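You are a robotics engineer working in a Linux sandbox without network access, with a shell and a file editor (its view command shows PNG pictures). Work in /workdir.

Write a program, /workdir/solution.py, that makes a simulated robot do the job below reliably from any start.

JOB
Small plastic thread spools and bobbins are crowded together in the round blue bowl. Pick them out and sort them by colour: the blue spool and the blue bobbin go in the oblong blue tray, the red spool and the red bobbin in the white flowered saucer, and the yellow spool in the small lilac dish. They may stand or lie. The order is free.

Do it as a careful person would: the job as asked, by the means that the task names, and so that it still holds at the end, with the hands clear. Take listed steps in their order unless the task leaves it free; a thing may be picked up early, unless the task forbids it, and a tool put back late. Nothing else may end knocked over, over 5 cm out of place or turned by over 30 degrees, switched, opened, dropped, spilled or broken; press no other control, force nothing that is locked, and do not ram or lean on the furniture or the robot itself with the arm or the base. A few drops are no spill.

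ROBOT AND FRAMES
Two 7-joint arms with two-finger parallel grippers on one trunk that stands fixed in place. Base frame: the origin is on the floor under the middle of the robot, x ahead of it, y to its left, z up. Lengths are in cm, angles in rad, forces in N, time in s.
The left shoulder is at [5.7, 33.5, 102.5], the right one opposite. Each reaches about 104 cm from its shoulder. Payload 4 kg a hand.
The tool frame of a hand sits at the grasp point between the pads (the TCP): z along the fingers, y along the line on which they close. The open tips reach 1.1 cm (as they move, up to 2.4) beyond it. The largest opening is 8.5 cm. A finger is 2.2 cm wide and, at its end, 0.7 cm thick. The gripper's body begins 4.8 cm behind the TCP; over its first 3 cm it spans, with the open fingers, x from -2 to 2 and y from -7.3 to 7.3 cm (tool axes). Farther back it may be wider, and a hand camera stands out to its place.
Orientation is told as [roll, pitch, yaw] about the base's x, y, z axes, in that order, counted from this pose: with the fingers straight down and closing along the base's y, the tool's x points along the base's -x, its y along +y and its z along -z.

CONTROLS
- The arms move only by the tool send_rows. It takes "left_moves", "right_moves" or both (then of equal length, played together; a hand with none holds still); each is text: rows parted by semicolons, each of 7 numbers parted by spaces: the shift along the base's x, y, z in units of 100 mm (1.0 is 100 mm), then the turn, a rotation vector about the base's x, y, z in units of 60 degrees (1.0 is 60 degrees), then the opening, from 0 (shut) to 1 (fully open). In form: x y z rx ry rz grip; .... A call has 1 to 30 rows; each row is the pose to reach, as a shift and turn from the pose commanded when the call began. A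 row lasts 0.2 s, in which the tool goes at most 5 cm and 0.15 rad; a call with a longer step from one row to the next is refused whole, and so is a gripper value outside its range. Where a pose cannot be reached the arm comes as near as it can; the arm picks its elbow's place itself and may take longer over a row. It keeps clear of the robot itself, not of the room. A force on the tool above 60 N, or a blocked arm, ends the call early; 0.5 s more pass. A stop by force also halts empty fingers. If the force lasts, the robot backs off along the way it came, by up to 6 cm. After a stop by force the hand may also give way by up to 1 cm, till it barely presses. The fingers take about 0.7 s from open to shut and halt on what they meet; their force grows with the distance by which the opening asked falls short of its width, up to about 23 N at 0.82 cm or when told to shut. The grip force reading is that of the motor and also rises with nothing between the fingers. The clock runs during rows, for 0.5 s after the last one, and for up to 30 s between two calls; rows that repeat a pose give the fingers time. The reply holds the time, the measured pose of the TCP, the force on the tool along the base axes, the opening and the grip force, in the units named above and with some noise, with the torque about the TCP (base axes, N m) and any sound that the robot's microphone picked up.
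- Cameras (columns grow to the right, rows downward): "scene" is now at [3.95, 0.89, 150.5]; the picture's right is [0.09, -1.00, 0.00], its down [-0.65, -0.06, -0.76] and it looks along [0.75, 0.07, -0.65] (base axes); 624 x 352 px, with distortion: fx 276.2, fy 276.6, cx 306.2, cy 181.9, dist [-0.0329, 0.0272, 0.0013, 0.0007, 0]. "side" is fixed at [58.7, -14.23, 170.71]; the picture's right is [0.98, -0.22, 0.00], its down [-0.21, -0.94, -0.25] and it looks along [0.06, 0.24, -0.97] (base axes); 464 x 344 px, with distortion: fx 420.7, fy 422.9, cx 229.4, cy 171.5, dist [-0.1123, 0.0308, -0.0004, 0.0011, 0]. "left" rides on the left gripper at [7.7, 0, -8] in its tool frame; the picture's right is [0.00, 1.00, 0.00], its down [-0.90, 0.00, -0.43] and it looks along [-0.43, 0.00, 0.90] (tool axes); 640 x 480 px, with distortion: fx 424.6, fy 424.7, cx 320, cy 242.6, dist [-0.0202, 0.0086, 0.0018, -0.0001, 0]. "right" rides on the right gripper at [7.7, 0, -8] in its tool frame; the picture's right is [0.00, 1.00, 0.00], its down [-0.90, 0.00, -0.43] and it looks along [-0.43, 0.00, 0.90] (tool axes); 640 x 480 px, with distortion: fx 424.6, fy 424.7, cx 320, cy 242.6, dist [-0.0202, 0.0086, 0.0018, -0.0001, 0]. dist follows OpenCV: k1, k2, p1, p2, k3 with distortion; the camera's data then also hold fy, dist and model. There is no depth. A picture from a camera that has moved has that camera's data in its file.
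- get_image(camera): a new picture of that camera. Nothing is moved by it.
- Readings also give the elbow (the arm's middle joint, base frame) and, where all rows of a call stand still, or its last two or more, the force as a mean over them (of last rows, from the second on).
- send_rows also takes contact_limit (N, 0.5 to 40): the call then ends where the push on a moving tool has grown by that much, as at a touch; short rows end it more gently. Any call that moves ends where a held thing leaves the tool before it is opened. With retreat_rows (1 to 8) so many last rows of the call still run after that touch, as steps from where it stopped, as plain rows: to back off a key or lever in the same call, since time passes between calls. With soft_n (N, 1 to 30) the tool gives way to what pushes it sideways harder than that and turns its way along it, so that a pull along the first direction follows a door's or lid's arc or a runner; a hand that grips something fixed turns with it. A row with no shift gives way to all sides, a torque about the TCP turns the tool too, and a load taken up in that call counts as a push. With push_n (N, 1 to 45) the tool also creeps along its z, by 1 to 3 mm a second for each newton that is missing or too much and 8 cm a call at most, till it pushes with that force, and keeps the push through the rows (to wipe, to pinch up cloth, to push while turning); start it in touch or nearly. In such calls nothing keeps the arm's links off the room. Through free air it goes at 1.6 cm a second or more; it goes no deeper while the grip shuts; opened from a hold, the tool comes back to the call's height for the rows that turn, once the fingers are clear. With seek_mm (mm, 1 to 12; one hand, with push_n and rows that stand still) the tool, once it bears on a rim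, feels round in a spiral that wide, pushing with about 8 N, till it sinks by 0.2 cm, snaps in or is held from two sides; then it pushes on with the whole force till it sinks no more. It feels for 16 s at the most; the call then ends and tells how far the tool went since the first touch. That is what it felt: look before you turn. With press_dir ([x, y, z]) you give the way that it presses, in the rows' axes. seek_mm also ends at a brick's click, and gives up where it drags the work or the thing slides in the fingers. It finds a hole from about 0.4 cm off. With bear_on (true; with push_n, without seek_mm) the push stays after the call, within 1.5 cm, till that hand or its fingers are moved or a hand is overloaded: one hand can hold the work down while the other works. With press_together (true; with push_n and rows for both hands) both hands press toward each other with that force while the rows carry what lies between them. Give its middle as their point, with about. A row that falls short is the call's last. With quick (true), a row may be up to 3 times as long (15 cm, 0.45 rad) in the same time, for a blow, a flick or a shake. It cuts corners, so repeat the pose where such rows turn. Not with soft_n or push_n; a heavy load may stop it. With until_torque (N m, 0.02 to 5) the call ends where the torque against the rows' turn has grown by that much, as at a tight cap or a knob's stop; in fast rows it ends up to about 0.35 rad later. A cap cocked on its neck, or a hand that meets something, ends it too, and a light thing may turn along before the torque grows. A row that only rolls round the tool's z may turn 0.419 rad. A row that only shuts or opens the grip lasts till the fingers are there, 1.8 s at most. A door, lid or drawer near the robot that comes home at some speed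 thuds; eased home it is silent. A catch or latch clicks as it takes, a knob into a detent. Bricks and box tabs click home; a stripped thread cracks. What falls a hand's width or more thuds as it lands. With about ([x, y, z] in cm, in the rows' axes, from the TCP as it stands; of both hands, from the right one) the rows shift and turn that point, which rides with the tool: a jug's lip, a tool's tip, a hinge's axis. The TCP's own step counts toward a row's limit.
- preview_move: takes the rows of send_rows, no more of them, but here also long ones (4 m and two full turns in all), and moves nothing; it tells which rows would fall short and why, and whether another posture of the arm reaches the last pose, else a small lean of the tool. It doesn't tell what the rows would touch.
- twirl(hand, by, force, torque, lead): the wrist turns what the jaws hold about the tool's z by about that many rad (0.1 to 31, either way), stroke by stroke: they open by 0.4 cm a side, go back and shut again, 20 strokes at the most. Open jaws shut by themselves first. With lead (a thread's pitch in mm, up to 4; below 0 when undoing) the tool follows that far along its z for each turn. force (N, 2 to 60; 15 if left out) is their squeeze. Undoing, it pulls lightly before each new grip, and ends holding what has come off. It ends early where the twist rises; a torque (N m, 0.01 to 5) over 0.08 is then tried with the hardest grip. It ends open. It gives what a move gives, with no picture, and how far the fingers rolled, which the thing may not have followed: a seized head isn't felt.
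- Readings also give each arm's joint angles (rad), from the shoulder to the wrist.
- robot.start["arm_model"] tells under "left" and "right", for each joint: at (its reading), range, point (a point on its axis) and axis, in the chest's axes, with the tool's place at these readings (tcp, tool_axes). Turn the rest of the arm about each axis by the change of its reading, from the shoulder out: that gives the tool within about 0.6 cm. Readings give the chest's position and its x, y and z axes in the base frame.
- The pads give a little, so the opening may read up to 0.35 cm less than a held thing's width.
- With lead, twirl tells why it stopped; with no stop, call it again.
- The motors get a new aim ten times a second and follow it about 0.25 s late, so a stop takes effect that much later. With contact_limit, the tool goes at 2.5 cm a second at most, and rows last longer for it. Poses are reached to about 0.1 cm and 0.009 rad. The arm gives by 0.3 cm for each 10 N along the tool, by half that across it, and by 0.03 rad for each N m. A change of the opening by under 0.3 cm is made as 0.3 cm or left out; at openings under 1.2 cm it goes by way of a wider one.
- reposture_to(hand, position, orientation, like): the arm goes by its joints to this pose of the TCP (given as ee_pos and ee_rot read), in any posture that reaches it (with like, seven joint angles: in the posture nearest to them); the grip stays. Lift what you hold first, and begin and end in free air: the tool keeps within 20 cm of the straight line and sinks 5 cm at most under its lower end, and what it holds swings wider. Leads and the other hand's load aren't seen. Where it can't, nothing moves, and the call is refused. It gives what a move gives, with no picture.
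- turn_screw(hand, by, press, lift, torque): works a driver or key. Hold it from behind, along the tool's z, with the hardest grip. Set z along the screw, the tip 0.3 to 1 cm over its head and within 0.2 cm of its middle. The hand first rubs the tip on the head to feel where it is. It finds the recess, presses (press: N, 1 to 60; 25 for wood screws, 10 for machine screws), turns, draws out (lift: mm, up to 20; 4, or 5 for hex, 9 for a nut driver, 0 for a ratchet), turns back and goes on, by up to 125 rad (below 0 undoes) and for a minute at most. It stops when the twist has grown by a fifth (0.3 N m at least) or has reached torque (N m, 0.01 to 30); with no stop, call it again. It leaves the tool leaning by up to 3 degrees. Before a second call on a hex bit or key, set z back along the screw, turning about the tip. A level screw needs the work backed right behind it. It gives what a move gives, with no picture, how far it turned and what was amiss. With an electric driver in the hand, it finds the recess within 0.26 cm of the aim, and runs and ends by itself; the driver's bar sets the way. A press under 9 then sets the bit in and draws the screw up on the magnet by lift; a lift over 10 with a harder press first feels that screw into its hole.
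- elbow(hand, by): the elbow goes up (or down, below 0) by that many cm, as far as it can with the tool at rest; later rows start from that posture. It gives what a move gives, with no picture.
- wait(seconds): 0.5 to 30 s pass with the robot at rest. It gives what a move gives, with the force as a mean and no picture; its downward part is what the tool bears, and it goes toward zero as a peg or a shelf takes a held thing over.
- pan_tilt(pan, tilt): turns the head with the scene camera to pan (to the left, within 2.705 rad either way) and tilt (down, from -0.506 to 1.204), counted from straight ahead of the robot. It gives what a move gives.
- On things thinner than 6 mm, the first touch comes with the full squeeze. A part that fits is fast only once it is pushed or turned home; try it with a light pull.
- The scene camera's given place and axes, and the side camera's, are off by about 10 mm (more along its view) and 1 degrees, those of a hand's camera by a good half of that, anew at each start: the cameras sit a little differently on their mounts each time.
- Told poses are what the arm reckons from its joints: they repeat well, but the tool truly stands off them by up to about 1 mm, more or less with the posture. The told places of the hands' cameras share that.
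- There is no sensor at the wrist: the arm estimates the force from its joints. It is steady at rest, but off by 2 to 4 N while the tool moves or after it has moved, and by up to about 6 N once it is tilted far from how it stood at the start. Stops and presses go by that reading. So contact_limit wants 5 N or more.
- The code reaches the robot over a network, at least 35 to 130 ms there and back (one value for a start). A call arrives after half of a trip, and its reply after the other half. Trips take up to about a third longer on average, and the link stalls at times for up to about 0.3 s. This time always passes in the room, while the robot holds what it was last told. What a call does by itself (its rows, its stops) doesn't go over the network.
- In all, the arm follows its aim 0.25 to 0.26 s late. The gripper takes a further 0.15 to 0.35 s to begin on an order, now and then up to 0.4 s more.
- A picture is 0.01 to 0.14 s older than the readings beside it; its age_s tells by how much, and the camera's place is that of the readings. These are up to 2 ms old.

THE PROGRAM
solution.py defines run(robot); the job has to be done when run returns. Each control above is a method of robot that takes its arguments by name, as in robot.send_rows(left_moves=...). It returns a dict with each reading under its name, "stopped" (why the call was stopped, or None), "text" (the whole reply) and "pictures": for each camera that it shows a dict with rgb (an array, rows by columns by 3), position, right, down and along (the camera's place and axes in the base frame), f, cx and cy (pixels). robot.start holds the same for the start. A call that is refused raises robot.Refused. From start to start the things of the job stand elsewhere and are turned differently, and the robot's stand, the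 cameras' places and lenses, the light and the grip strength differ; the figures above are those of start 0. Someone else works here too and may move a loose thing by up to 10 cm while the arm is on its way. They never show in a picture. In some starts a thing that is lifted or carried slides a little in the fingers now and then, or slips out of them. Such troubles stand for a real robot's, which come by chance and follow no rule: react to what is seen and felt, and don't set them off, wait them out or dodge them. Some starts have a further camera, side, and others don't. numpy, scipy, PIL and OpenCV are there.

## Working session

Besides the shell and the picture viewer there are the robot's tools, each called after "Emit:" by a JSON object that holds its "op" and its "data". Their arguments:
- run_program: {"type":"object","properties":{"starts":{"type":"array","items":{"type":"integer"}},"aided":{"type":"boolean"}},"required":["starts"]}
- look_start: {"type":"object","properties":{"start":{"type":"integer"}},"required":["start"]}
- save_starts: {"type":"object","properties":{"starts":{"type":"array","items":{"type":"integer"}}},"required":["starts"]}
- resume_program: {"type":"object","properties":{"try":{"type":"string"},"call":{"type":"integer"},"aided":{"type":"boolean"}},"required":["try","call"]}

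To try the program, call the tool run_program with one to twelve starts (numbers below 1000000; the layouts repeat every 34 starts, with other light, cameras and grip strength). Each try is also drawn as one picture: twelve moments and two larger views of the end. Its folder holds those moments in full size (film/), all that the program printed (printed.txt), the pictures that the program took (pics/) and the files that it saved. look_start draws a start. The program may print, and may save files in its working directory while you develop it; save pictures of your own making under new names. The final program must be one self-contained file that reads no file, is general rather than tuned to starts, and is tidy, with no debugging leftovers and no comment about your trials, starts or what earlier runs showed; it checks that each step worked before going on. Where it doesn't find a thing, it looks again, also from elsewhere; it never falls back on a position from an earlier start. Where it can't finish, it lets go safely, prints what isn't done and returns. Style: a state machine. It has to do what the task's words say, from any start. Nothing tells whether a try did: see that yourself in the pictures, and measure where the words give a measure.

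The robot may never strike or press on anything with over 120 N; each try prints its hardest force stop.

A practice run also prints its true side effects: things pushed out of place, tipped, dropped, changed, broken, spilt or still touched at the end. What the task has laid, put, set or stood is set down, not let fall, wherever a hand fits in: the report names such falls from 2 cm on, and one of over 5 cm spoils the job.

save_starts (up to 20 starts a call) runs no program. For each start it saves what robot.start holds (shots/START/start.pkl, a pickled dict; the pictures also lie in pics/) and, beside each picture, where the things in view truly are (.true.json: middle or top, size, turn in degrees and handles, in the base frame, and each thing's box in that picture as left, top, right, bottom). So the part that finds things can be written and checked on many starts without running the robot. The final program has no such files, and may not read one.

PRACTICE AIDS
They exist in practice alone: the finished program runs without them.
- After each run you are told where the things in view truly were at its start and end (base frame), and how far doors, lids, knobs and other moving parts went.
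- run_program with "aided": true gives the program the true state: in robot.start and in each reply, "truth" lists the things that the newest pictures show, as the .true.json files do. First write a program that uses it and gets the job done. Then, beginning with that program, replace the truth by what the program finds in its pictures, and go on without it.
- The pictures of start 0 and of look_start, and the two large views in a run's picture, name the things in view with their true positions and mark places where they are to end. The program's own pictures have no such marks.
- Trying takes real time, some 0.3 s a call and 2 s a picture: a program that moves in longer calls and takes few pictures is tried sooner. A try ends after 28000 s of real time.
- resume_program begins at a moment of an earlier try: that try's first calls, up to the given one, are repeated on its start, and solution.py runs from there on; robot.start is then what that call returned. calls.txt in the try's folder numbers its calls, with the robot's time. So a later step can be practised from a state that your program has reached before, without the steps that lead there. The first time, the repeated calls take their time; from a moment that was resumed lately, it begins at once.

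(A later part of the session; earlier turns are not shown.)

Emit:
{"op": "run_program", "data": {"starts": [102,103,104,105,106,107,108,109,110,111,112,113]}}

```text
start 102: the program ran to its end; ended at 245 s after 130 calls; force stops 0; side effects: none; picture: runs/021_start102/film.png
truly, at the start (base frame, cm): thread spool middle [69.4, -2.9, 78.1], turned -90.0 degrees; bobbin tray top [77.0, -18.9, 75.2], turned -96.0 degrees; thread spool middle [69.4, 2.5, 78.1], turned -90.0 degrees; pin saucer top [68.1, 22.1, 75.6], turned -75.0 degrees; thread spool middle [71.7, -0.2, 78.1], turned -90.0 degrees; lilac dish top [82.0, -5.2, 75.4], turned -90.0 degrees; wound bobbin middle [66.5, -1.8, 76.0], turned -90.0 degrees; wound bobbin middle [66.5, 1.4, 76.0], turned -90.0 degrees; flowered saucer middle [68.1, 22.1, 76.4], turned -75.0 degrees; button bowl middle [69.0, -0.2, 76.7], turned -90.0 degrees; thread spool middle [82.5, 9.8, 77.7], turned -90.0 degrees
truly, at the end (base frame, cm): thread spool middle [79.2, -19.1, 78.1], turned -140.0 degrees; bobbin tray top [77.0, -18.9, 75.2], turned -96.0 degrees; thread spool middle [68.2, 23.9, 78.4], turned -30.0 degrees; pin saucer top [68.1, 22.1, 75.6], turned -75.0 degrees; thread spool middle [82.1, -5.2, 78.1], turned -70.0 degrees; lilac dish top [82.0, -5.2, 75.4], turned -90.0 degrees; wound bobbin middle [75.7, -18.8, 76.0], turned -97.0 degrees; wound bobbin middle [68.2, 20.3, 76.2], turned -127.0 degrees; flowered saucer middle [68.1, 22.1, 76.4], turned -75.0 degrees
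All five are sorted.

start 103: the program ran to its end; ended at 222 s after 114 calls; force stops 0; side effects: none; picture: runs/021_start103/film.png
truly, at the start (base frame, cm): thread spool middle [64.4, -7.9, 78.1], turned -90.0 degrees; bobbin tray top [70.0, -23.8, 75.2], turned 16.0 degrees; thread spool middle [64.4, -2.5, 78.1], turned -90.0 degrees; pin saucer top [66.9, 19.6, 75.6], turned 110.0 degrees; thread spool middle [66.7, -5.2, 78.1], turned -90.0 degrees; lilac dish top [76.9, -12.4, 75.4], turned -176.0 degrees; wound bobbin middle [61.5, -6.8, 76.0], turned -90.0 degrees; wound bobbin middle [61.5, -3.6, 76.0], turned -90.0 degrees; bobbin tray middle [70.0, -23.8, 75.8], turned 16.0 degrees; button bowl middle [64.0, -5.2, 76.7], turned -90.0 degrees; flowered saucer middle [66.9, 19.6, 76.4], turned 110.0 degrees; lilac dish middle [76.9, -12.4, 76.1], turned -176.0 degrees
truly, at the end (base frame, cm): thread spool middle [70.6, -25.7, 78.1], turned -151.0 degrees; bobbin tray top [70.0, -23.8, 75.2], turned 16.0 degrees; thread spool middle [66.9, 21.4, 78.4], turned -33.0 degrees; pin saucer top [66.9, 19.6, 75.6], turned 110.0 degrees; thread spool middle [77.1, -12.4, 78.1], turned -97.0 degrees; lilac dish top [76.9, -12.4, 75.4], turned -176.0 degrees; wound bobbin middle [69.2, -21.7, 76.0], turned -18.0 degrees; wound bobbin middle [66.8, 17.6, 76.2], turned -129.0 degrees; bobbin tray middle [70.0, -23.8, 75.8], turned 16.0 degrees; flowered saucer middle [66.9, 19.6, 76.4], turned 110.0 degrees
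All five are sorted.

start 104: the program ran to its end; ended at 223 s after 114 calls; force stops 0; side effects: none; picture: runs/021_start104/film.png
truly, at the start (base frame, cm): thread spool middle [64.4, 2.1, 78.1], turned -90.0 degrees; bobbin tray top [67.8, -13.6, 75.2], turned 50.0 degrees; thread spool middle [64.4, 7.5, 78.1], turned -90.0 degrees; pin saucer top [65.1, 30.9, 75.6], turned 71.0 degrees; thread spool middle [66.7, 4.8, 78.1], turned -90.0 degrees; lilac dish top [77.0, -0.2, 75.4], turned -90.0 degrees; wound bobbin middle [61.5, 3.2, 76.0], turned -90.0 degrees; wound bobbin middle [61.5, 6.4, 76.0], turned -90.0 degrees; flowered saucer middle [65.1, 30.9, 76.4], turned 71.0 degrees; button bowl middle [64.0, 4.8, 76.7], turned -90.0 degrees; bobbin tray middle [67.8, -13.6, 75.8], turned 50.0 degrees; thread spool middle [77.5, 14.8, 77.7], turned -90.0 degrees
truly, at the end (base frame, cm): thread spool middle [69.6, -15.0, 78.1], turned -142.0 degrees; bobbin tray top [67.8, -13.6, 75.2], turned 50.0 degrees; thread spool middle [65.1, 32.8, 78.4], turned -23.0 degrees; pin saucer top [65.1, 30.9, 75.6], turned 71.0 degrees; thread spool middle [77.1, -0.2, 78.1], turned -115.0 degrees; lilac dish top [77.0, -0.2, 75.4], turned -90.0 degrees; wound bobbin middle [66.0, -12.0, 76.0], turned -160.0 degrees; wound bobbin middle [65.1, 29.1, 76.2], turned -106.0 degrees; flowered saucer middle [65.1, 30.9, 76.4], turned 71.0 degrees; bobbin tray middle [67.8, -13.6, 75.8], turned 50.0 degrees
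All five are sorted.

start 105: the program ran to its end; ended at 225 s after 117 calls; force stops 0; side effects: none; picture: runs/021_start105/film.png
truly, at the start (base frame, cm): thread spool middle [69.4, -2.9, 78.1], turned -90.0 degrees; bobbin tray top [78.7, -16.3, 75.2], turned 42.0 degrees; thread spool middle [69.4, 2.5, 78.1], turned -90.0 degrees; pin saucer top [75.9, 20.7, 75.6], turned -174.0 degrees; thread spool middle [71.7, -0.2, 78.1], turned -90.0 degrees; lilac dish top [81.6, -2.4, 75.4], turned -110.0 degrees; wound bobbin middle [66.5, -1.8, 76.0], turned -90.0 degrees; wound bobbin middle [66.5, 1.4, 76.0], turned -90.0 degrees; flowered saucer middle [75.9, 20.7, 76.4], turned -174.0 degrees; button bowl middle [69.0, -0.2, 76.7], turned -90.0 degrees
truly, at the end (base frame, cm): thread spool middle [80.1, -18.0, 78.1], turned -139.0 degrees; bobbin tray top [78.7, -16.3, 75.2], turned 42.0 degrees; thread spool middle [75.9, 22.5, 78.4], turned -32.0 degrees; pin saucer top [75.9, 20.7, 75.6], turned -174.0 degrees; thread spool middle [81.7, -2.3, 78.1], turned -68.0 degrees; lilac dish top [81.6, -2.4, 75.4], turned -110.0 degrees; wound bobbin middle [77.1, -14.6, 76.0], turned -153.0 degrees; wound bobbin middle [74.5, 19.4, 76.2], turned 9.0 degrees; flowered saucer middle [75.9, 20.7, 76.4], turned -174.0 degrees
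All five are sorted.

start 106: the program ran to its end; ended at 213 s after 112 calls; force stops 0; side effects: none; picture: runs/021_start106/film.png
truly, at the start (base frame, cm): thread spool middle [64.4, 2.1, 78.1], turned -90.0 degrees; bobbin tray top [69.8, -11.2, 75.2], turned -79.0 degrees; thread spool middle [64.4, 7.5, 78.1], turned -90.0 degrees; pin saucer top [66.2, 30.3, 75.6], turned -165.0 degrees; thread spool middle [66.7, 4.8, 78.1], turned -90.0 degrees; lilac dish top [75.5, 0.5, 75.4], turned 92.0 degrees; wound bobbin middle [61.5, 3.2, 76.0], turned -90.0 degrees; wound bobbin middle [61.5, 6.4, 76.0], turned -90.0 degrees; flowered saucer middle [66.2, 30.3, 76.4], turned -165.0 degrees; thread spool middle [77.5, 14.8, 77.7], turned -90.0 degrees; lint roller middle [85.0, 42.0, 77.6], turned -87.0 degrees; button bowl middle [64.0, 4.8, 76.7], turned -90.0 degrees; bobbin tray middle [69.8, -11.2, 75.8], turned -79.0 degrees; lilac dish middle [75.5, 0.5, 76.1], turned 92.0 degrees
truly, at the end (base frame, cm): thread spool middle [71.8, -10.8, 78.1], turned -140.0 degrees; bobbin tray top [69.8, -11.2, 75.2], turned -79.0 degrees; thread spool middle [66.3, 32.3, 78.4], turned -22.0 degrees; pin saucer top [66.2, 30.3, 75.6], turned -165.0 degrees; thread spool middle [75.5, 0.6, 78.1], turned -115.0 degrees; lilac dish top [75.5, 0.5, 75.4], turned 92.0 degrees; wound bobbin middle [67.6, -11.5, 76.0], turned -114.0 degrees; wound bobbin middle [66.1, 28.4, 76.2], turned -134.0 degrees; flowered saucer middle [66.2, 30.3, 76.4], turned -165.0 degrees
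All five are sorted.

start 107: the program ran to its end; ended at 216 s after 114 calls; force stops 0; side effects: none; picture: runs/021_start107/film.png
truly, at the start (base frame, cm): thread spool middle [64.4, 2.1, 78.1], turned -90.0 degrees; bobbin tray top [70.0, -16.9, 75.2], turned 155.0 degrees; thread spool middle [64.4, 7.5, 78.1], turned -90.0 degrees; pin saucer top [64.2, 26.8, 75.6], turned 166.0 degrees; thread spool middle [66.7, 4.8, 78.1], turned -90.0 degrees; lilac dish top [77.0, -0.2, 75.4], turned -90.0 degrees; wound bobbin middle [61.5, 3.2, 76.0], turned -90.0 degrees; wound bobbin middle [61.5, 6.4, 76.0], turned -90.0 degrees; button bowl middle [64.0, 4.8, 76.7], turned -90.0 degrees; flowered saucer middle [64.2, 26.8, 76.4], turned 166.0 degrees; bobbin tray middle [70.0, -16.9, 75.8], turned 155.0 degrees
truly, at the end (base frame, cm): thread spool middle [69.0, -18.9, 78.1], turned -145.0 degrees; bobbin tray top [70.0, -16.9, 75.2], turned 155.0 degrees; thread spool middle [64.3, 28.7, 78.4], turned -34.0 degrees; pin saucer top [64.2, 26.8, 75.6], turned 166.0 degrees; thread spool middle [76.9, -0.4, 78.1], turned -116.0 degrees; lilac dish top [77.0, -0.2, 75.4], turned -90.0 degrees; wound bobbin middle [70.9, -14.8, 76.0], turned -58.0 degrees; wound bobbin middle [64.0, 24.6, 76.2], turned -90.0 degrees; flowered saucer middle [64.2, 26.8, 76.4], turned 166.0 degrees; bobbin tray middle [70.0, -16.9, 75.8], turned 155.0 degrees
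All five are sorted.

start 108: the program ran to its end; ended at 245 s after 128 calls; force stops 0; side effects: none; picture: runs/021_start108/film.png
truly, at the start (base frame, cm): thread spool middle [69.4, -2.9, 78.1], turned -90.0 degrees; bobbin tray top [77.5, -21.6, 75.2], turned -8.0 degrees; thread spool middle [69.4, 2.5, 78.1], turned -90.0 degrees; pin saucer top [70.5, 23.1, 75.6], turned -121.0 degrees; thread spool middle [71.7, -0.2, 78.1], turned -90.0 degrees; lilac dish top [81.4, -2.8, 75.4], turned -95.0 degrees; wound bobbin middle [66.5, -1.8, 76.0], turned -90.0 degrees; wound bobbin middle [66.5, 1.4, 76.0], turned -90.0 degrees; flowered saucer middle [70.5, 23.1, 76.4], turned -121.0 degrees; button bowl middle [69.0, -0.2, 76.7], turned -90.0 degrees
truly, at the end (base frame, cm): thread spool middle [77.4, -24.0, 78.1], turned -151.0 degrees; bobbin tray top [77.5, -21.6, 75.2], turned -8.0 degrees; thread spool middle [70.7, 24.9, 78.4], turned -28.0 degrees; pin saucer top [70.5, 23.1, 75.6], turned -121.0 degrees; thread spool middle [81.5, -3.0, 78.1], turned -68.0 degrees; lilac dish top [81.4, -2.8, 75.4], turned -95.0 degrees; wound bobbin middle [78.1, -18.5, 76.0], turned -118.0 degrees; wound bobbin middle [70.6, 21.3, 76.2], turned -125.0 degrees; flowered saucer middle [70.5, 23.1, 76.4], turned -121.0 degrees
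All five are sorted.

start 109: the program ran to its end; ended at 219 s after 116 calls; force stops 0; side effects: none; picture: runs/021_start109/film.png
truly, at the start (base frame, cm): thread spool middle [74.4, -7.9, 78.1], turned -90.0 degrees; bobbin tray top [76.9, -27.8, 75.2], turned 45.0 degrees; thread spool middle [74.4, -2.5, 78.1], turned -90.0 degrees; pin saucer top [77.6, 18.0, 75.6], turned -28.0 degrees; thread spool middle [76.7, -5.2, 78.1], turned -90.0 degrees; lilac dish top [86.8, -15.7, 75.4], turned -78.0 degrees; wound bobbin middle [71.5, -6.8, 76.0], turned -90.0 degrees; wound bobbin middle [71.5, -3.6, 76.0], turned -90.0 degrees; bobbin tray middle [76.9, -27.8, 75.8], turned 45.0 degrees; button bowl middle [74.0, -5.2, 76.7], turned -90.0 degrees; flowered saucer middle [77.6, 18.0, 76.4], turned -28.0 degrees; lilac dish middle [86.8, -15.7, 76.1], turned -78.0 degrees
truly, at the end (base frame, cm): thread spool middle [78.5, -29.2, 78.1], turned -155.0 degrees; bobbin tray top [76.9, -27.8, 75.2], turned 45.0 degrees; thread spool middle [77.5, 19.8, 78.4], turned -34.0 degrees; pin saucer top [77.6, 18.0, 75.6], turned -28.0 degrees; thread spool middle [86.8, -15.6, 78.1], turned -78.0 degrees; lilac dish top [86.8, -15.7, 75.4], turned -78.0 degrees; wound bobbin middle [76.0, -27.0, 76.0], turned -171.0 degrees; wound bobbin middle [76.2, 16.6, 76.2], turned -4.0 degrees; bobbin tray middle [76.9, -27.8, 75.8], turned 45.0 degrees
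All five are sorted.

start 110: the program ran to its end; ended at 230 s after 116 calls; force stops 0; side effects: none; picture: runs/021_start110/film.png
truly, at the start (base frame, cm): thread spool middle [69.4, -7.9, 78.1], turned -90.0 degrees; bobbin tray top [75.3, -28.2, 75.2], turned -40.0 degrees; thread spool middle [69.4, -2.5, 78.1], turned -90.0 degrees; pin saucer top [69.4, 14.4, 75.6], turned 11.0 degrees; thread spool middle [71.7, -5.2, 78.1], turned -90.0 degrees; lilac dish top [80.8, -12.1, 75.4], turned -101.0 degrees; wound bobbin middle [66.5, -6.8, 76.0], turned -90.0 degrees; wound bobbin middle [66.5, -3.6, 76.0], turned -90.0 degrees; flowered saucer middle [69.4, 14.4, 76.4], turned 11.0 degrees; bobbin tray middle [75.3, -28.2, 75.8], turned -40.0 degrees; button bowl middle [69.0, -5.2, 76.7], turned -90.0 degrees; thread spool middle [82.5, 4.8, 77.7], turned -90.0 degrees; lilac dish middle [80.8, -12.1, 76.1], turned -101.0 degrees
truly, at the end (base frame, cm): thread spool middle [74.0, -29.8, 78.1], turned -156.0 degrees; bobbin tray top [75.3, -28.2, 75.2], turned -40.0 degrees; thread spool middle [69.3, 16.3, 78.4], turned -45.0 degrees; pin saucer top [69.4, 14.4, 75.6], turned 11.0 degrees; thread spool middle [80.8, -12.1, 78.1], turned -74.0 degrees; lilac dish top [80.8, -12.1, 75.4], turned -101.0 degrees; wound bobbin middle [76.7, -26.4, 76.0], turned -69.0 degrees; wound bobbin middle [69.4, 12.5, 76.2], turned -133.0 degrees; bobbin tray middle [75.3, -28.2, 75.8], turned -40.0 degrees; flowered saucer middle [69.4, 14.4, 76.4], turned 11.0 degrees
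All five are sorted.

start 111: the program ran to its end; ended at 227 s after 116 calls; force stops 0; side effects: none; picture: runs/021_start111/film.png
truly, at the start (base frame, cm): thread spool middle [64.4, 2.1, 78.1], turned -90.0 degrees; bobbin tray top [64.3, -14.5, 75.2], turned -94.0 degrees; thread spool middle [64.4, 7.5, 78.1], turned -90.0 degrees; pin saucer top [67.3, 21.0, 75.6], turned -179.0 degrees; thread spool middle [66.7, 4.8, 78.1], turned -90.0 degrees; lilac dish top [77.1, -3.8, 75.4], turned -4.0 degrees; wound bobbin middle [61.5, 3.2, 76.0], turned -90.0 degrees; wound bobbin middle [61.5, 6.4, 76.0], turned -90.0 degrees; bobbin tray middle [64.3, -14.5, 75.8], turned -94.0 degrees; button bowl middle [64.0, 4.8, 76.7], turned -90.0 degrees; flowered saucer middle [67.3, 21.0, 76.4], turned -179.0 degrees; lilac dish middle [77.1, -3.8, 76.1], turned -4.0 degrees; thread spool middle [77.5, 14.8, 77.7], turned -90.0 degrees
truly, at the end (base frame, cm): thread spool middle [66.5, -14.8, 78.1], turned -141.0 degrees; bobbin tray top [64.3, -14.5, 75.2], turned -94.0 degrees; thread spool middle [67.3, 22.7, 78.4], turned -31.0 degrees; pin saucer top [67.3, 21.0, 75.6], turned -179.0 degrees; thread spool middle [77.2, -3.9, 78.1], turned -67.0 degrees; lilac dish top [77.1, -3.8, 75.4], turned -4.0 degrees; wound bobbin middle [62.1, -14.4, 76.0], turned -131.0 degrees; wound bobbin middle [67.2, 19.1, 76.2], turned -128.0 degrees; flowered saucer middle [67.3, 21.0, 76.4], turned -179.0 degrees; bobbin tray middle [64.3, -14.5, 75.8], turned -94.0 degrees
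All five are sorted.

start 112: the program ran to its end; ended at 226 s after 116 calls; force stops 0; side effects: none; picture: runs/021_start112/film.png
truly, at the start (base frame, cm): thread spool middle [69.4, -7.9, 78.1], turned -90.0 degrees; bobbin tray top [72.2, -24.6, 75.2], turned 55.0 degrees; thread spool middle [69.4, -2.5, 78.1], turned -90.0 degrees; pin saucer top [75.5, 20.9, 75.6], turned 113.0 degrees; thread spool middle [71.7, -5.2, 78.1], turned -90.0 degrees; lilac dish top [82.0, -10.2, 75.4], turned -90.0 degrees; wound bobbin middle [66.5, -6.8, 76.0], turned -90.0 degrees; wound bobbin middle [66.5, -3.6, 76.0], turned -90.0 degrees; bobbin tray middle [72.2, -24.6, 75.8], turned 55.0 degrees; button bowl middle [69.0, -5.2, 76.7], turned -90.0 degrees; flowered saucer middle [75.5, 20.9, 76.4], turned 113.0 degrees; lilac dish middle [82.0, -10.2, 76.1], turned -90.0 degrees
truly, at the end (base frame, cm): thread spool middle [73.9, -26.0, 78.1], turned -152.0 degrees; bobbin tray top [72.2, -24.6, 75.2], turned 55.0 degrees; thread spool middle [75.4, 22.6, 78.4], turned -29.0 degrees; pin saucer top [75.5, 20.9, 75.6], turned 113.0 degrees; thread spool middle [82.0, -10.3, 78.1], turned -73.0 degrees; lilac dish top [82.0, -10.2, 75.4], turned -90.0 degrees; wound bobbin middle [70.4, -23.5, 76.0], turned -155.0 degrees; wound bobbin middle [75.5, 18.9, 76.2], turned -126.0 degrees; bobbin tray middle [72.2, -24.6, 75.8], turned 55.0 degrees; flowered saucer middle [75.5, 20.9, 76.4], turned 113.0 degrees
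All five are sorted.

start 113: the program ran to its end; ended at 231 s after 118 calls; force stops 0; side effects: none; picture: runs/021_start113/film.png
truly, at the start (base frame, cm): thread spool middle [64.4, -2.9, 78.1], turned -90.0 degrees; bobbin tray top [70.4, -26.9, 75.2], turned 21.0 degrees; thread spool middle [64.4, 2.5, 78.1], turned -90.0 degrees; pin saucer top [64.2, 18.5, 75.6], turned -94.0 degrees; thread spool middle [66.7, -0.2, 78.1], turned -90.0 degrees; lilac dish top [77.0, -5.2, 75.4], turned -90.0 degrees; wound bobbin middle [61.5, -1.8, 76.0], turned -90.0 degrees; wound bobbin middle [61.5, 1.4, 76.0], turned -90.0 degrees; bobbin tray middle [70.4, -26.9, 75.8], turned 21.0 degrees; button bowl middle [64.0, -0.2, 76.7], turned -90.0 degrees; flowered saucer middle [64.2, 18.5, 76.4], turned -94.0 degrees; lilac dish middle [77.0, -5.2, 76.1], turned -90.0 degrees; thread spool middle [77.5, 9.8, 77.7], turned -90.0 degrees
truly, at the end (base frame, cm): thread spool middle [71.3, -28.9, 78.1], turned -155.0 degrees; bobbin tray top [70.4, -26.9, 75.2], turned 21.0 degrees; thread spool middle [64.3, 20.3, 78.4], turned -35.0 degrees; pin saucer top [64.2, 18.5, 75.6], turned -94.0 degrees; thread spool middle [77.1, -5.1, 78.1], turned -68.0 degrees; lilac dish top [77.0, -5.2, 75.4], turned -90.0 degrees; wound bobbin middle [69.4, -24.7, 76.0], turned 174.0 degrees; wound bobbin middle [64.1, 16.5, 76.2], turned -130.0 degrees; bobbin tray middle [70.4, -26.9, 75.8], turned 21.0 degrees; flowered saucer middle [64.2, 18.5, 76.4], turned -94.0 degrees
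All five are sorted.
```

View /workdir/runs/021_start102/film.png

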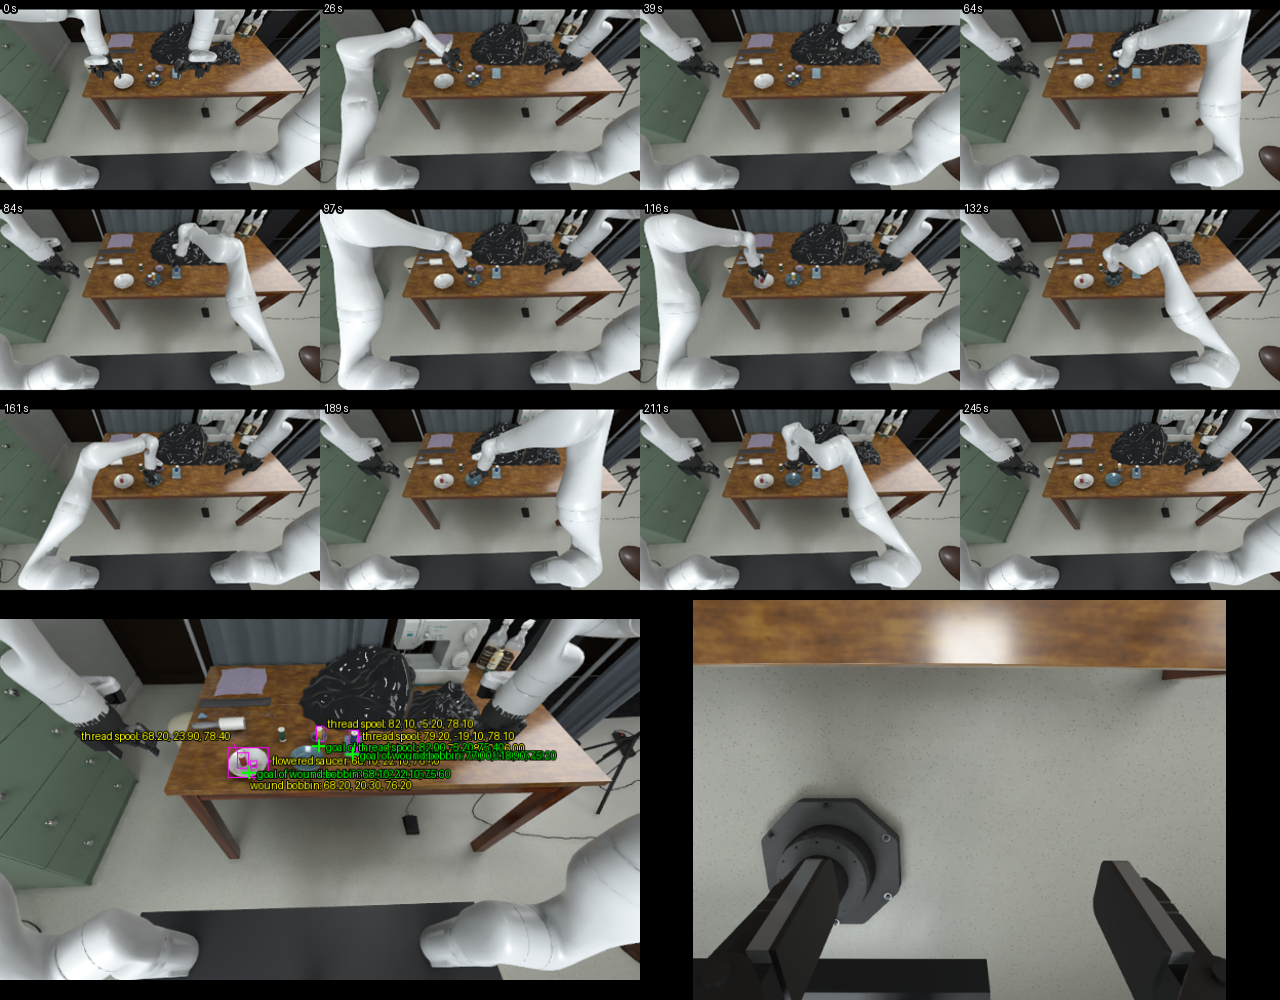

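```bash
cd /workdir; ls runs/021_start102 runs/021_start102/film; cat runs/021_start102/calls.txt | cut -c1-140 | sed -n 1,140p | awk '{print}' | tail -75
```

```text
runs/021_start102:
calls.txt
film
film.png
pics
printed.txt
solution.py

runs/021_start102/film:
00_0s.png
01_26s.png
02_39s.png
03_64s.png
04_84s.png
05_97s.png
06_116s.png
07_132s.png
08_161s.png
09_189s.png
10_211s.png
11_245s.png
56 118.8 s send_rows
57 118.9 s get_image
58 121.7 s send_rows
59 125.5 s send_rows
60 125.6 s get_image
61 127.8 s send_rows
62 127.9 s get_image
63 130.6 s send_rows
64 132.2 s send_rows
65 133.8 s send_rows
66 133.9 s get_image
67 136.6 s send_rows
68 136.7 s get_image
69 138.9 s send_rows
70 141.4 s send_rows
71 143.1 s send_rows
72 144.4 s send_rows
73 146.3 s send_rows
74 146.4 s get_image
75 150.9 s send_rows
76 154.5 s send_rows
77 154.6 s get_image
78 157.3 s send_rows
79 157.4 s get_image
80 161.0 s send_rows
81 162.6 s send_rows
82 164.2 s send_rows
83 164.3 s get_image
84 168.1 s send_rows
85 168.2 s get_image
86 170.2 s send_rows
87 172.6 s send_rows
88 174.2 s send_rows
89 175.8 s send_rows
90 179.2 s send_rows
91 179.3 s get_image
92 181.9 s send_rows
93 182.0 s get_image
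94 185.9 s send_rows
95 189.5 s send_rows
96 189.6 s get_image
97 192.0 s send_rows
98 192.1 s get_image
99 195.7 s send_rows
100 197.5 s send_rows
101 199.1 s send_rows
102 200.7 s send_rows
103 202.8 s send_rows
104 202.9 s get_image
105 205.8 s send_rows
106 205.9 s get_image
107 208.9 s send_rows
108 209.0 s get_image
109 211.3 s send_rows
110 211.4 s get_image
111 215.0 s send_rows
112 216.6 s send_rows
113 218.2 s send_rows
114 218.3 s get_image
115 222.1 s send_rows
116 222.2 s get_image
117 224.4 s send_rows
118 226.6 s send_rows
119 228.2 s send_rows
120 229.8 s send_rows
121 231.6 s send_rows
122 231.7 s get_image
123 233.4 s send_rows
124 233.5 s get_image
125 235.6 s send_rows
126 235.7 s get_image
127 239.7 s send_rows
128 242.6 s send_rows
129 242.6 s get_image
130 245.3 s send_rows
```

```bash
cd /workdir; ls runs/021_start102/pics | tail -12; cat > /tmp/endm.py <<'E'
import sys,glob,cv2,numpy as np
rows=[]
for d in sorted(glob.glob(f'/workdir/runs/{sys.argv[1]}_start*')):
    p=sorted(glob.glob(d+'/pics/*_left.png')+glob.glob(d+'/pics/*_right.png'))[-3:]
    ims=[cv2.resize(cv2.imread(x)[40:400,80:560],(240,180)) for x in p]
    r=np.hstack(ims); cv2.putText(r,d[-3:],(4,16),0,0.6,(255,255,255),2); rows.append(r)
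while len(rows)%2: rows.append(np.zeros_like(rows[0]))
cv2.imwrite('/tmp/v/end.png',np.vstack([np.hstack(rows[i:i+2]) for i in range(0,len(rows),2)]))
E
mkdir -p /tmp/v; python3 /tmp/endm.py 021
```

```text
140_right.json
140_right.png
142_right.json
142_right.png
149_right.json
149_right.png
151_right.json
151_right.png
153_right.json
153_right.png
157_left.json
157_left.png
```

View /tmp/v/end.png

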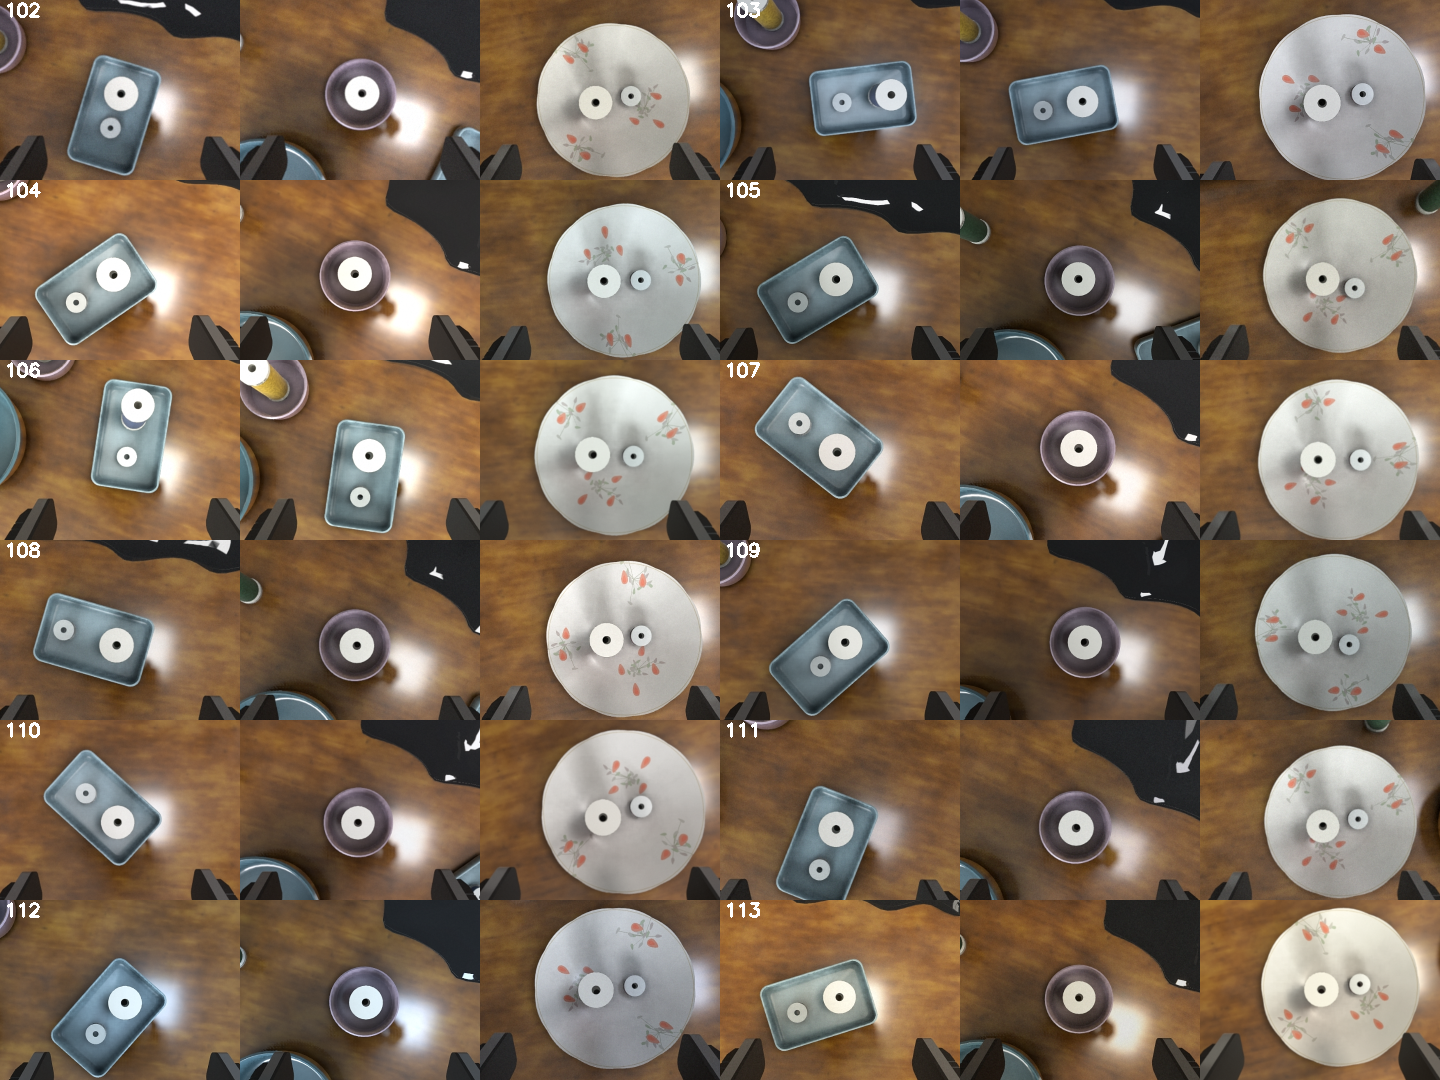

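Emit:
{"op": "run_program", "data": {"starts": [114,115,116,117,118,119,120,121,122,123,124]}}

```text
start 114: the program ran to its end; ended at 251 s after 127 calls; force stops 0; side effects: none; picture: runs/022_start114/film.png
truly, at the start (base frame, cm): thread spool middle [74.4, -2.9, 78.1], turned -90.0 degrees; bobbin tray top [76.0, -14.7, 75.2], turned 172.0 degrees; thread spool middle [74.4, 2.5, 78.1], turned -90.0 degrees; pin saucer top [80.1, 27.8, 75.6], turned -10.0 degrees; thread spool middle [76.7, -0.2, 78.1], turned -90.0 degrees; lilac dish top [87.0, -5.2, 75.4], turned -90.0 degrees; wound bobbin middle [71.5, -1.8, 76.0], turned -90.0 degrees; wound bobbin middle [71.5, 1.4, 76.0], turned -90.0 degrees; bobbin tray middle [76.0, -14.7, 75.8], turned 172.0 degrees; flowered saucer middle [80.1, 27.8, 76.4], turned -10.0 degrees; button bowl middle [74.0, -0.2, 76.7], turned -90.0 degrees; thread spool middle [87.5, 9.8, 77.7], turned -90.0 degrees
truly, at the end (base frame, cm): thread spool middle [75.6, -17.1, 78.1], turned -137.0 degrees; bobbin tray top [76.0, -14.7, 75.2], turned 172.0 degrees; thread spool middle [79.9, 29.6, 78.4], turned -32.0 degrees; pin saucer top [80.1, 27.8, 75.6], turned -9.0 degrees; thread spool middle [86.9, -5.2, 78.1], turned -71.0 degrees; lilac dish top [87.0, -5.2, 75.4], turned -90.0 degrees; wound bobbin middle [76.2, -11.6, 76.0], turned -36.0 degrees; wound bobbin middle [78.8, 26.5, 76.2], turned -50.0 degrees; flowered saucer middle [80.1, 27.8, 76.4], turned -9.0 degrees
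All five are sorted.

start 115: the program ran to its end; ended at 244 s after 128 calls; force stops 0; side effects: none; picture: runs/022_start115/film.png
truly, at the start (base frame, cm): thread spool middle [74.4, -2.9, 78.1], turned -90.0 degrees; bobbin tray top [78.6, -20.1, 75.2], turned 163.0 degrees; thread spool middle [74.4, 2.5, 78.1], turned -90.0 degrees; pin saucer top [77.7, 20.7, 75.6], turned -2.0 degrees; thread spool middle [76.7, -0.2, 78.1], turned -90.0 degrees; lilac dish top [87.3, -7.9, 75.4], turned -179.0 degrees; wound bobbin middle [71.5, -1.8, 76.0], turned -90.0 degrees; wound bobbin middle [71.5, 1.4, 76.0], turned -90.0 degrees; flowered saucer middle [77.7, 20.7, 76.4], turned -2.0 degrees; bobbin tray middle [78.6, -20.1, 75.8], turned 163.0 degrees; button bowl middle [74.0, -0.2, 76.7], turned -90.0 degrees
truly, at the end (base frame, cm): thread spool middle [77.9, -22.2, 78.1], turned -143.0 degrees; bobbin tray top [78.6, -20.1, 75.2], turned 163.0 degrees; thread spool middle [77.5, 22.6, 78.4], turned -34.0 degrees; pin saucer top [77.6, 20.7, 75.6], turned -4.0 degrees; thread spool middle [87.3, -7.9, 78.1], turned -72.0 degrees; lilac dish top [87.3, -7.9, 75.4], turned -179.0 degrees; wound bobbin middle [79.1, -18.0, 76.0], turned -97.0 degrees; wound bobbin middle [76.1, 19.6, 76.2], turned -3.0 degrees
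All five are sorted.

start 116: the program ran to its end; ended at 225 s after 118 calls; force stops 0; side effects: none; picture: runs/022_start116/film.png
truly, at the start (base frame, cm): thread spool middle [69.4, -2.9, 78.1], turned -90.0 degrees; bobbin tray top [78.1, -17.3, 75.2], turned 73.0 degrees; thread spool middle [69.4, 2.5, 78.1], turned -90.0 degrees; pin saucer top [74.0, 27.9, 75.6], turned 160.0 degrees; thread spool middle [71.7, -0.2, 78.1], turned -90.0 degrees; lilac dish top [82.0, -5.2, 75.4], turned -90.0 degrees; wound bobbin middle [66.5, -1.8, 76.0], turned -90.0 degrees; wound bobbin middle [66.5, 1.4, 76.0], turned -90.0 degrees; button bowl middle [69.0, -0.2, 76.7], turned -90.0 degrees; flowered saucer middle [74.0, 27.9, 76.4], turned 160.0 degrees; thread spool middle [82.5, 9.8, 77.7], turned -90.0 degrees; lilac dish middle [82.0, -5.2, 76.1], turned -90.0 degrees
truly, at the end (base frame, cm): thread spool middle [80.2, -18.0, 78.1], turned -140.0 degrees; bobbin tray top [78.1, -17.3, 75.2], turned 73.0 degrees; thread spool middle [73.8, 29.7, 78.4], turned -25.0 degrees; pin saucer top [74.0, 27.9, 75.6], turned 160.0 degrees; thread spool middle [82.1, -5.2, 78.1], turned -70.0 degrees; lilac dish top [82.0, -5.2, 75.4], turned -90.0 degrees; wound bobbin middle [75.9, -16.6, 76.0], turned -135.0 degrees; wound bobbin middle [73.9, 25.9, 76.2], turned -136.0 degrees; flowered saucer middle [74.0, 27.9, 76.4], turned 160.0 degrees
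All five are sorted.

start 117: the program ran to its end; ended at 222 s after 116 calls; force stops 0; side effects: none; picture: runs/022_start117/film.png
truly, at the start (base frame, cm): thread spool middle [74.4, -2.9, 78.1], turned -90.0 degrees; bobbin tray top [81.0, -18.6, 75.2], turned 70.0 degrees; thread spool middle [74.4, 2.5, 78.1], turned -90.0 degrees; pin saucer top [74.2, 21.5, 75.6], turned 173.0 degrees; thread spool middle [76.7, -0.2, 78.1], turned -90.0 degrees; lilac dish top [87.0, -5.2, 75.4], turned -90.0 degrees; wound bobbin middle [71.5, -1.8, 76.0], turned -90.0 degrees; wound bobbin middle [71.5, 1.4, 76.0], turned -90.0 degrees; button bowl middle [74.0, -0.2, 76.7], turned -90.0 degrees; flowered saucer middle [74.2, 21.5, 76.4], turned 173.0 degrees; bobbin tray middle [81.0, -18.6, 75.8], turned 70.0 degrees
truly, at the end (base frame, cm): thread spool middle [83.2, -19.6, 78.1], turned -150.0 degrees; bobbin tray top [81.0, -18.6, 75.2], turned 70.0 degrees; thread spool middle [74.1, 23.1, 78.4], turned -36.0 degrees; pin saucer top [74.2, 21.5, 75.6], turned 173.0 degrees; thread spool middle [87.1, -5.4, 78.1], turned -71.0 degrees; lilac dish top [87.0, -5.2, 75.4], turned -90.0 degrees; wound bobbin middle [78.9, -17.9, 76.0], turned -136.0 degrees; wound bobbin middle [74.1, 19.4, 76.2], turned -114.0 degrees; flowered saucer middle [74.2, 21.5, 76.4], turned 173.0 degrees
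All five are sorted.

start 118: the program ran to its end; ended at 216 s after 112 calls; force stops 0; side effects: none; picture: runs/022_start118/film.png
truly, at the start (base frame, cm): thread spool middle [64.4, 2.1, 78.1], turned -90.0 degrees; bobbin tray top [73.3, -8.4, 75.2], turned 75.0 degrees; thread spool middle [64.4, 7.5, 78.1], turned -90.0 degrees; pin saucer top [63.3, 28.9, 75.6], turned -104.0 degrees; thread spool middle [66.7, 4.8, 78.1], turned -90.0 degrees; lilac dish top [75.5, 2.1, 75.4], turned -78.0 degrees; wound bobbin middle [61.5, 3.2, 76.0], turned -90.0 degrees; wound bobbin middle [61.5, 6.4, 76.0], turned -90.0 degrees; flowered saucer middle [63.3, 28.9, 76.4], turned -104.0 degrees; button bowl middle [64.0, 4.8, 76.7], turned -90.0 degrees; bobbin tray middle [73.3, -8.4, 75.8], turned 75.0 degrees; lilac dish middle [75.5, 2.1, 76.1], turned -78.0 degrees; thread spool middle [77.5, 14.8, 77.7], turned -90.0 degrees
truly, at the end (base frame, cm): thread spool middle [75.5, -9.0, 78.1], turned -132.0 degrees; bobbin tray top [73.3, -8.4, 75.2], turned 75.0 degrees; thread spool middle [63.2, 30.6, 78.4], turned -25.0 degrees; pin saucer top [63.3, 28.9, 75.6], turned -104.0 degrees; thread spool middle [75.6, 2.0, 78.1], turned -114.0 degrees; lilac dish top [75.5, 2.1, 75.4], turned -78.0 degrees; wound bobbin middle [72.1, -8.2, 76.0], turned -122.0 degrees; wound bobbin middle [63.3, 27.0, 76.2], turned -136.0 degrees; flowered saucer middle [63.3, 28.9, 76.4], turned -104.0 degrees
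All five are sorted.

start 119: the program ran to its end; ended at 222 s after 117 calls; force stops 0; side effects: none; picture: runs/022_start119/film.png
truly, at the start (base frame, cm): thread spool middle [74.4, -2.9, 78.1], turned -90.0 degrees; bobbin tray top [82.4, -18.0, 75.2], turned 176.0 degrees; thread spool middle [74.4, 2.5, 78.1], turned -90.0 degrees; pin saucer top [75.8, 21.0, 75.6], turned -105.0 degrees; thread spool middle [76.7, -0.2, 78.1], turned -90.0 degrees; lilac dish top [87.0, -5.2, 75.4], turned -90.0 degrees; wound bobbin middle [71.5, -1.8, 76.0], turned -90.0 degrees; wound bobbin middle [71.5, 1.4, 76.0], turned -90.0 degrees; flowered saucer middle [75.8, 21.0, 76.4], turned -105.0 degrees; button bowl middle [74.0, -0.2, 76.7], turned -90.0 degrees; thread spool middle [87.5, 9.8, 77.7], turned -90.0 degrees
truly, at the end (base frame, cm): thread spool middle [82.3, -20.2, 78.1], turned -140.0 degrees; bobbin tray top [82.4, -18.0, 75.2], turned 176.0 degrees; thread spool middle [75.9, 23.0, 78.4], turned -37.0 degrees; pin saucer top [75.8, 21.0, 75.6], turned -105.0 degrees; thread spool middle [87.0, -5.0, 78.1], turned -71.0 degrees; lilac dish top [87.0, -5.2, 75.4], turned -90.0 degrees; wound bobbin middle [81.3, -15.5, 76.0], turned -128.0 degrees; wound bobbin middle [74.4, 19.8, 76.2], turned 12.0 degrees; flowered saucer middle [75.8, 21.0, 76.4], turned -105.0 degrees
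All five are sorted.

start 120: the program ran to its end; ended at 227 s after 118 calls; force stops 0; side effects: none; picture: runs/022_start120/film.png
truly, at the start (base frame, cm): thread spool middle [69.4, -7.9, 78.1], turned -90.0 degrees; bobbin tray top [75.6, -29.2, 75.2], turned -148.0 degrees; thread spool middle [69.4, -2.5, 78.1], turned -90.0 degrees; pin saucer top [71.0, 12.8, 75.6], turned -90.0 degrees; thread spool middle [71.7, -5.2, 78.1], turned -90.0 degrees; lilac dish top [82.5, -14.1, 75.4], turned 177.0 degrees; wound bobbin middle [66.5, -6.8, 76.0], turned -90.0 degrees; wound bobbin middle [66.5, -3.6, 76.0], turned -90.0 degrees; bobbin tray middle [75.6, -29.2, 75.8], turned -148.0 degrees; button bowl middle [69.0, -5.2, 76.7], turned -90.0 degrees; flowered saucer middle [71.0, 12.8, 76.4], turned -90.0 degrees; lilac dish middle [82.5, -14.1, 76.1], turned 177.0 degrees
truly, at the end (base frame, cm): thread spool middle [77.0, -31.2, 78.1], turned -149.0 degrees; bobbin tray top [75.6, -29.2, 75.2], turned -148.0 degrees; thread spool middle [71.1, 14.6, 78.4], turned -45.0 degrees; pin saucer top [71.0, 12.8, 75.6], turned -90.0 degrees; thread spool middle [82.4, -14.3, 78.1], turned -76.0 degrees; lilac dish top [82.5, -14.1, 75.4], turned 177.0 degrees; wound bobbin middle [74.4, -27.3, 76.0], turned -173.0 degrees; wound bobbin middle [71.1, 11.0, 76.2], turned -122.0 degrees; bobbin tray middle [75.6, -29.2, 75.8], turned -148.0 degrees
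All five are sorted.

start 121: the program ran to its end; ended at 233 s after 120 calls; force stops 0; side effects: none; picture: runs/022_start121/film.png
truly, at the start (base frame, cm): thread spool middle [69.4, -2.9, 78.1], turned -90.0 degrees; bobbin tray top [76.5, -16.6, 75.2], turned 164.0 degrees; thread spool middle [69.4, 2.5, 78.1], turned -90.0 degrees; pin saucer top [76.6, 28.0, 75.6], turned 11.0 degrees; thread spool middle [71.7, -0.2, 78.1], turned -90.0 degrees; lilac dish top [82.0, -5.2, 75.4], turned -90.0 degrees; wound bobbin middle [66.5, -1.8, 76.0], turned -90.0 degrees; wound bobbin middle [66.5, 1.4, 76.0], turned -90.0 degrees; flowered saucer middle [76.6, 28.0, 76.4], turned 11.0 degrees; button bowl middle [69.0, -0.2, 76.7], turned -90.0 degrees; thread spool middle [82.5, 9.8, 77.7], turned -90.0 degrees
truly, at the end (base frame, cm): thread spool middle [75.9, -19.1, 78.1], turned -146.0 degrees; bobbin tray top [76.5, -16.6, 75.2], turned 164.0 degrees; thread spool middle [76.5, 29.9, 78.4], turned -25.0 degrees; pin saucer top [76.6, 28.0, 75.6], turned 11.0 degrees; thread spool middle [82.1, -5.2, 78.1], turned -70.0 degrees; lilac dish top [82.0, -5.2, 75.4], turned -90.0 degrees; wound bobbin middle [77.0, -14.4, 76.0], turned -67.0 degrees; wound bobbin middle [75.1, 26.4, 76.2], turned 16.0 degrees; flowered saucer middle [76.6, 28.0, 76.4], turned 11.0 degrees
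All five are sorted.

start 122: the program ran to its end; ended at 229 s after 116 calls; force stops 0; side effects: none; picture: runs/022_start122/film.png
truly, at the start (base frame, cm): thread spool middle [69.4, -2.9, 78.1], turned -90.0 degrees; bobbin tray top [71.8, -22.8, 75.2], turned -120.0 degrees; thread spool middle [69.4, 2.5, 78.1], turned -90.0 degrees; pin saucer top [69.9, 22.1, 75.6], turned 96.0 degrees; thread spool middle [71.7, -0.2, 78.1], turned -90.0 degrees; lilac dish top [82.0, -5.2, 75.4], turned -90.0 degrees; wound bobbin middle [66.5, -1.8, 76.0], turned -90.0 degrees; wound bobbin middle [66.5, 1.4, 76.0], turned -90.0 degrees; bobbin tray middle [71.8, -22.8, 75.8], turned -120.0 degrees; button bowl middle [69.0, -0.2, 76.7], turned -90.0 degrees; flowered saucer middle [69.9, 22.1, 76.4], turned 96.0 degrees; lilac dish middle [82.0, -5.2, 76.1], turned -90.0 degrees
truly, at the end (base frame, cm): thread spool middle [74.0, -24.0, 78.1], turned -151.0 degrees; bobbin tray top [71.8, -22.8, 75.2], turned -119.0 degrees; thread spool middle [70.0, 24.0, 78.4], turned -30.0 degrees; pin saucer top [69.9, 22.1, 75.6], turned 96.0 degrees; thread spool middle [82.0, -5.4, 78.1], turned -83.0 degrees; lilac dish top [82.0, -5.2, 75.4], turned -90.0 degrees; wound bobbin middle [70.0, -21.9, 76.0], turned -155.0 degrees; wound bobbin middle [70.0, 20.3, 76.2], turned -126.0 degrees; flowered saucer middle [69.9, 22.1, 76.4], turned 96.0 degrees; bobbin tray middle [71.8, -22.8, 75.8], turned -119.0 degrees
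All five are sorted.

start 123: the program ran to its end; ended at 224 s after 118 calls; force stops 0; side effects: none; picture: runs/022_start123/film.png
truly, at the start (base frame, cm): thread spool middle [74.4, -2.9, 78.1], turned -90.0 degrees; bobbin tray top [79.0, -20.0, 75.2], turned -151.0 degrees; thread spool middle [74.4, 2.5, 78.1], turned -90.0 degrees; pin saucer top [80.2, 23.4, 75.6], turned -86.0 degrees; thread spool middle [76.7, -0.2, 78.1], turned -90.0 degrees; lilac dish top [87.4, -5.8, 75.4], turned 178.0 degrees; wound bobbin middle [71.5, -1.8, 76.0], turned -90.0 degrees; wound bobbin middle [71.5, 1.4, 76.0], turned -90.0 degrees; bobbin tray middle [79.0, -20.0, 75.8], turned -151.0 degrees
truly, at the end (base frame, cm): thread spool middle [80.1, -22.0, 78.1], turned -150.0 degrees; bobbin tray top [79.0, -20.0, 75.2], turned -151.0 degrees; thread spool middle [80.1, 25.2, 78.4], turned -28.0 degrees; pin saucer top [80.2, 23.4, 75.6], turned -86.0 degrees; thread spool middle [87.5, -5.9, 78.1], turned -72.0 degrees; lilac dish top [87.4, -5.8, 75.4], turned 178.0 degrees; wound bobbin middle [77.8, -17.9, 76.0], turned -151.0 degrees; wound bobbin middle [78.8, 22.2, 76.2], turned -1.0 degrees
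All five are sorted.

start 124: the program ran to its end; ended at 229 s after 120 calls; force stops 0; side effects: none; picture: runs/022_start124/film.png
truly, at the start (base frame, cm): thread spool middle [74.4, -2.9, 78.1], turned -90.0 degrees; bobbin tray top [74.5, -19.8, 75.2], turned -88.0 degrees; thread spool middle [74.4, 2.5, 78.1], turned -90.0 degrees; pin saucer top [76.3, 22.9, 75.6], turned 179.0 degrees; thread spool middle [76.7, -0.2, 78.1], turned -90.0 degrees; lilac dish top [87.0, -5.2, 75.4], turned -90.0 degrees; wound bobbin middle [71.5, -1.8, 76.0], turned -90.0 degrees; wound bobbin middle [71.5, 1.4, 76.0], turned -90.0 degrees; bobbin tray middle [74.5, -19.8, 75.8], turned -88.0 degrees; button bowl middle [74.0, -0.2, 76.7], turned -90.0 degrees
truly, at the end (base frame, cm): thread spool middle [72.4, -20.0, 78.1], turned -147.0 degrees; bobbin tray top [74.5, -19.8, 75.2], turned -88.0 degrees; thread spool middle [75.9, 24.7, 78.4], turned -30.0 degrees; pin saucer top [76.2, 22.9, 75.6], turned 178.0 degrees; thread spool middle [87.0, -5.2, 78.1], turned -71.0 degrees; lilac dish top [87.0, -5.2, 75.4], turned -90.0 degrees; wound bobbin middle [76.6, -19.8, 76.0], turned -123.0 degrees; wound bobbin middle [74.8, 21.6, 76.2], turned -2.0 degrees; flowered saucer middle [76.2, 22.9, 76.4], turned 178.0 degrees; bobbin tray middle [74.5, -19.8, 75.8], turned -88.0 degrees
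All five are sorted.
```

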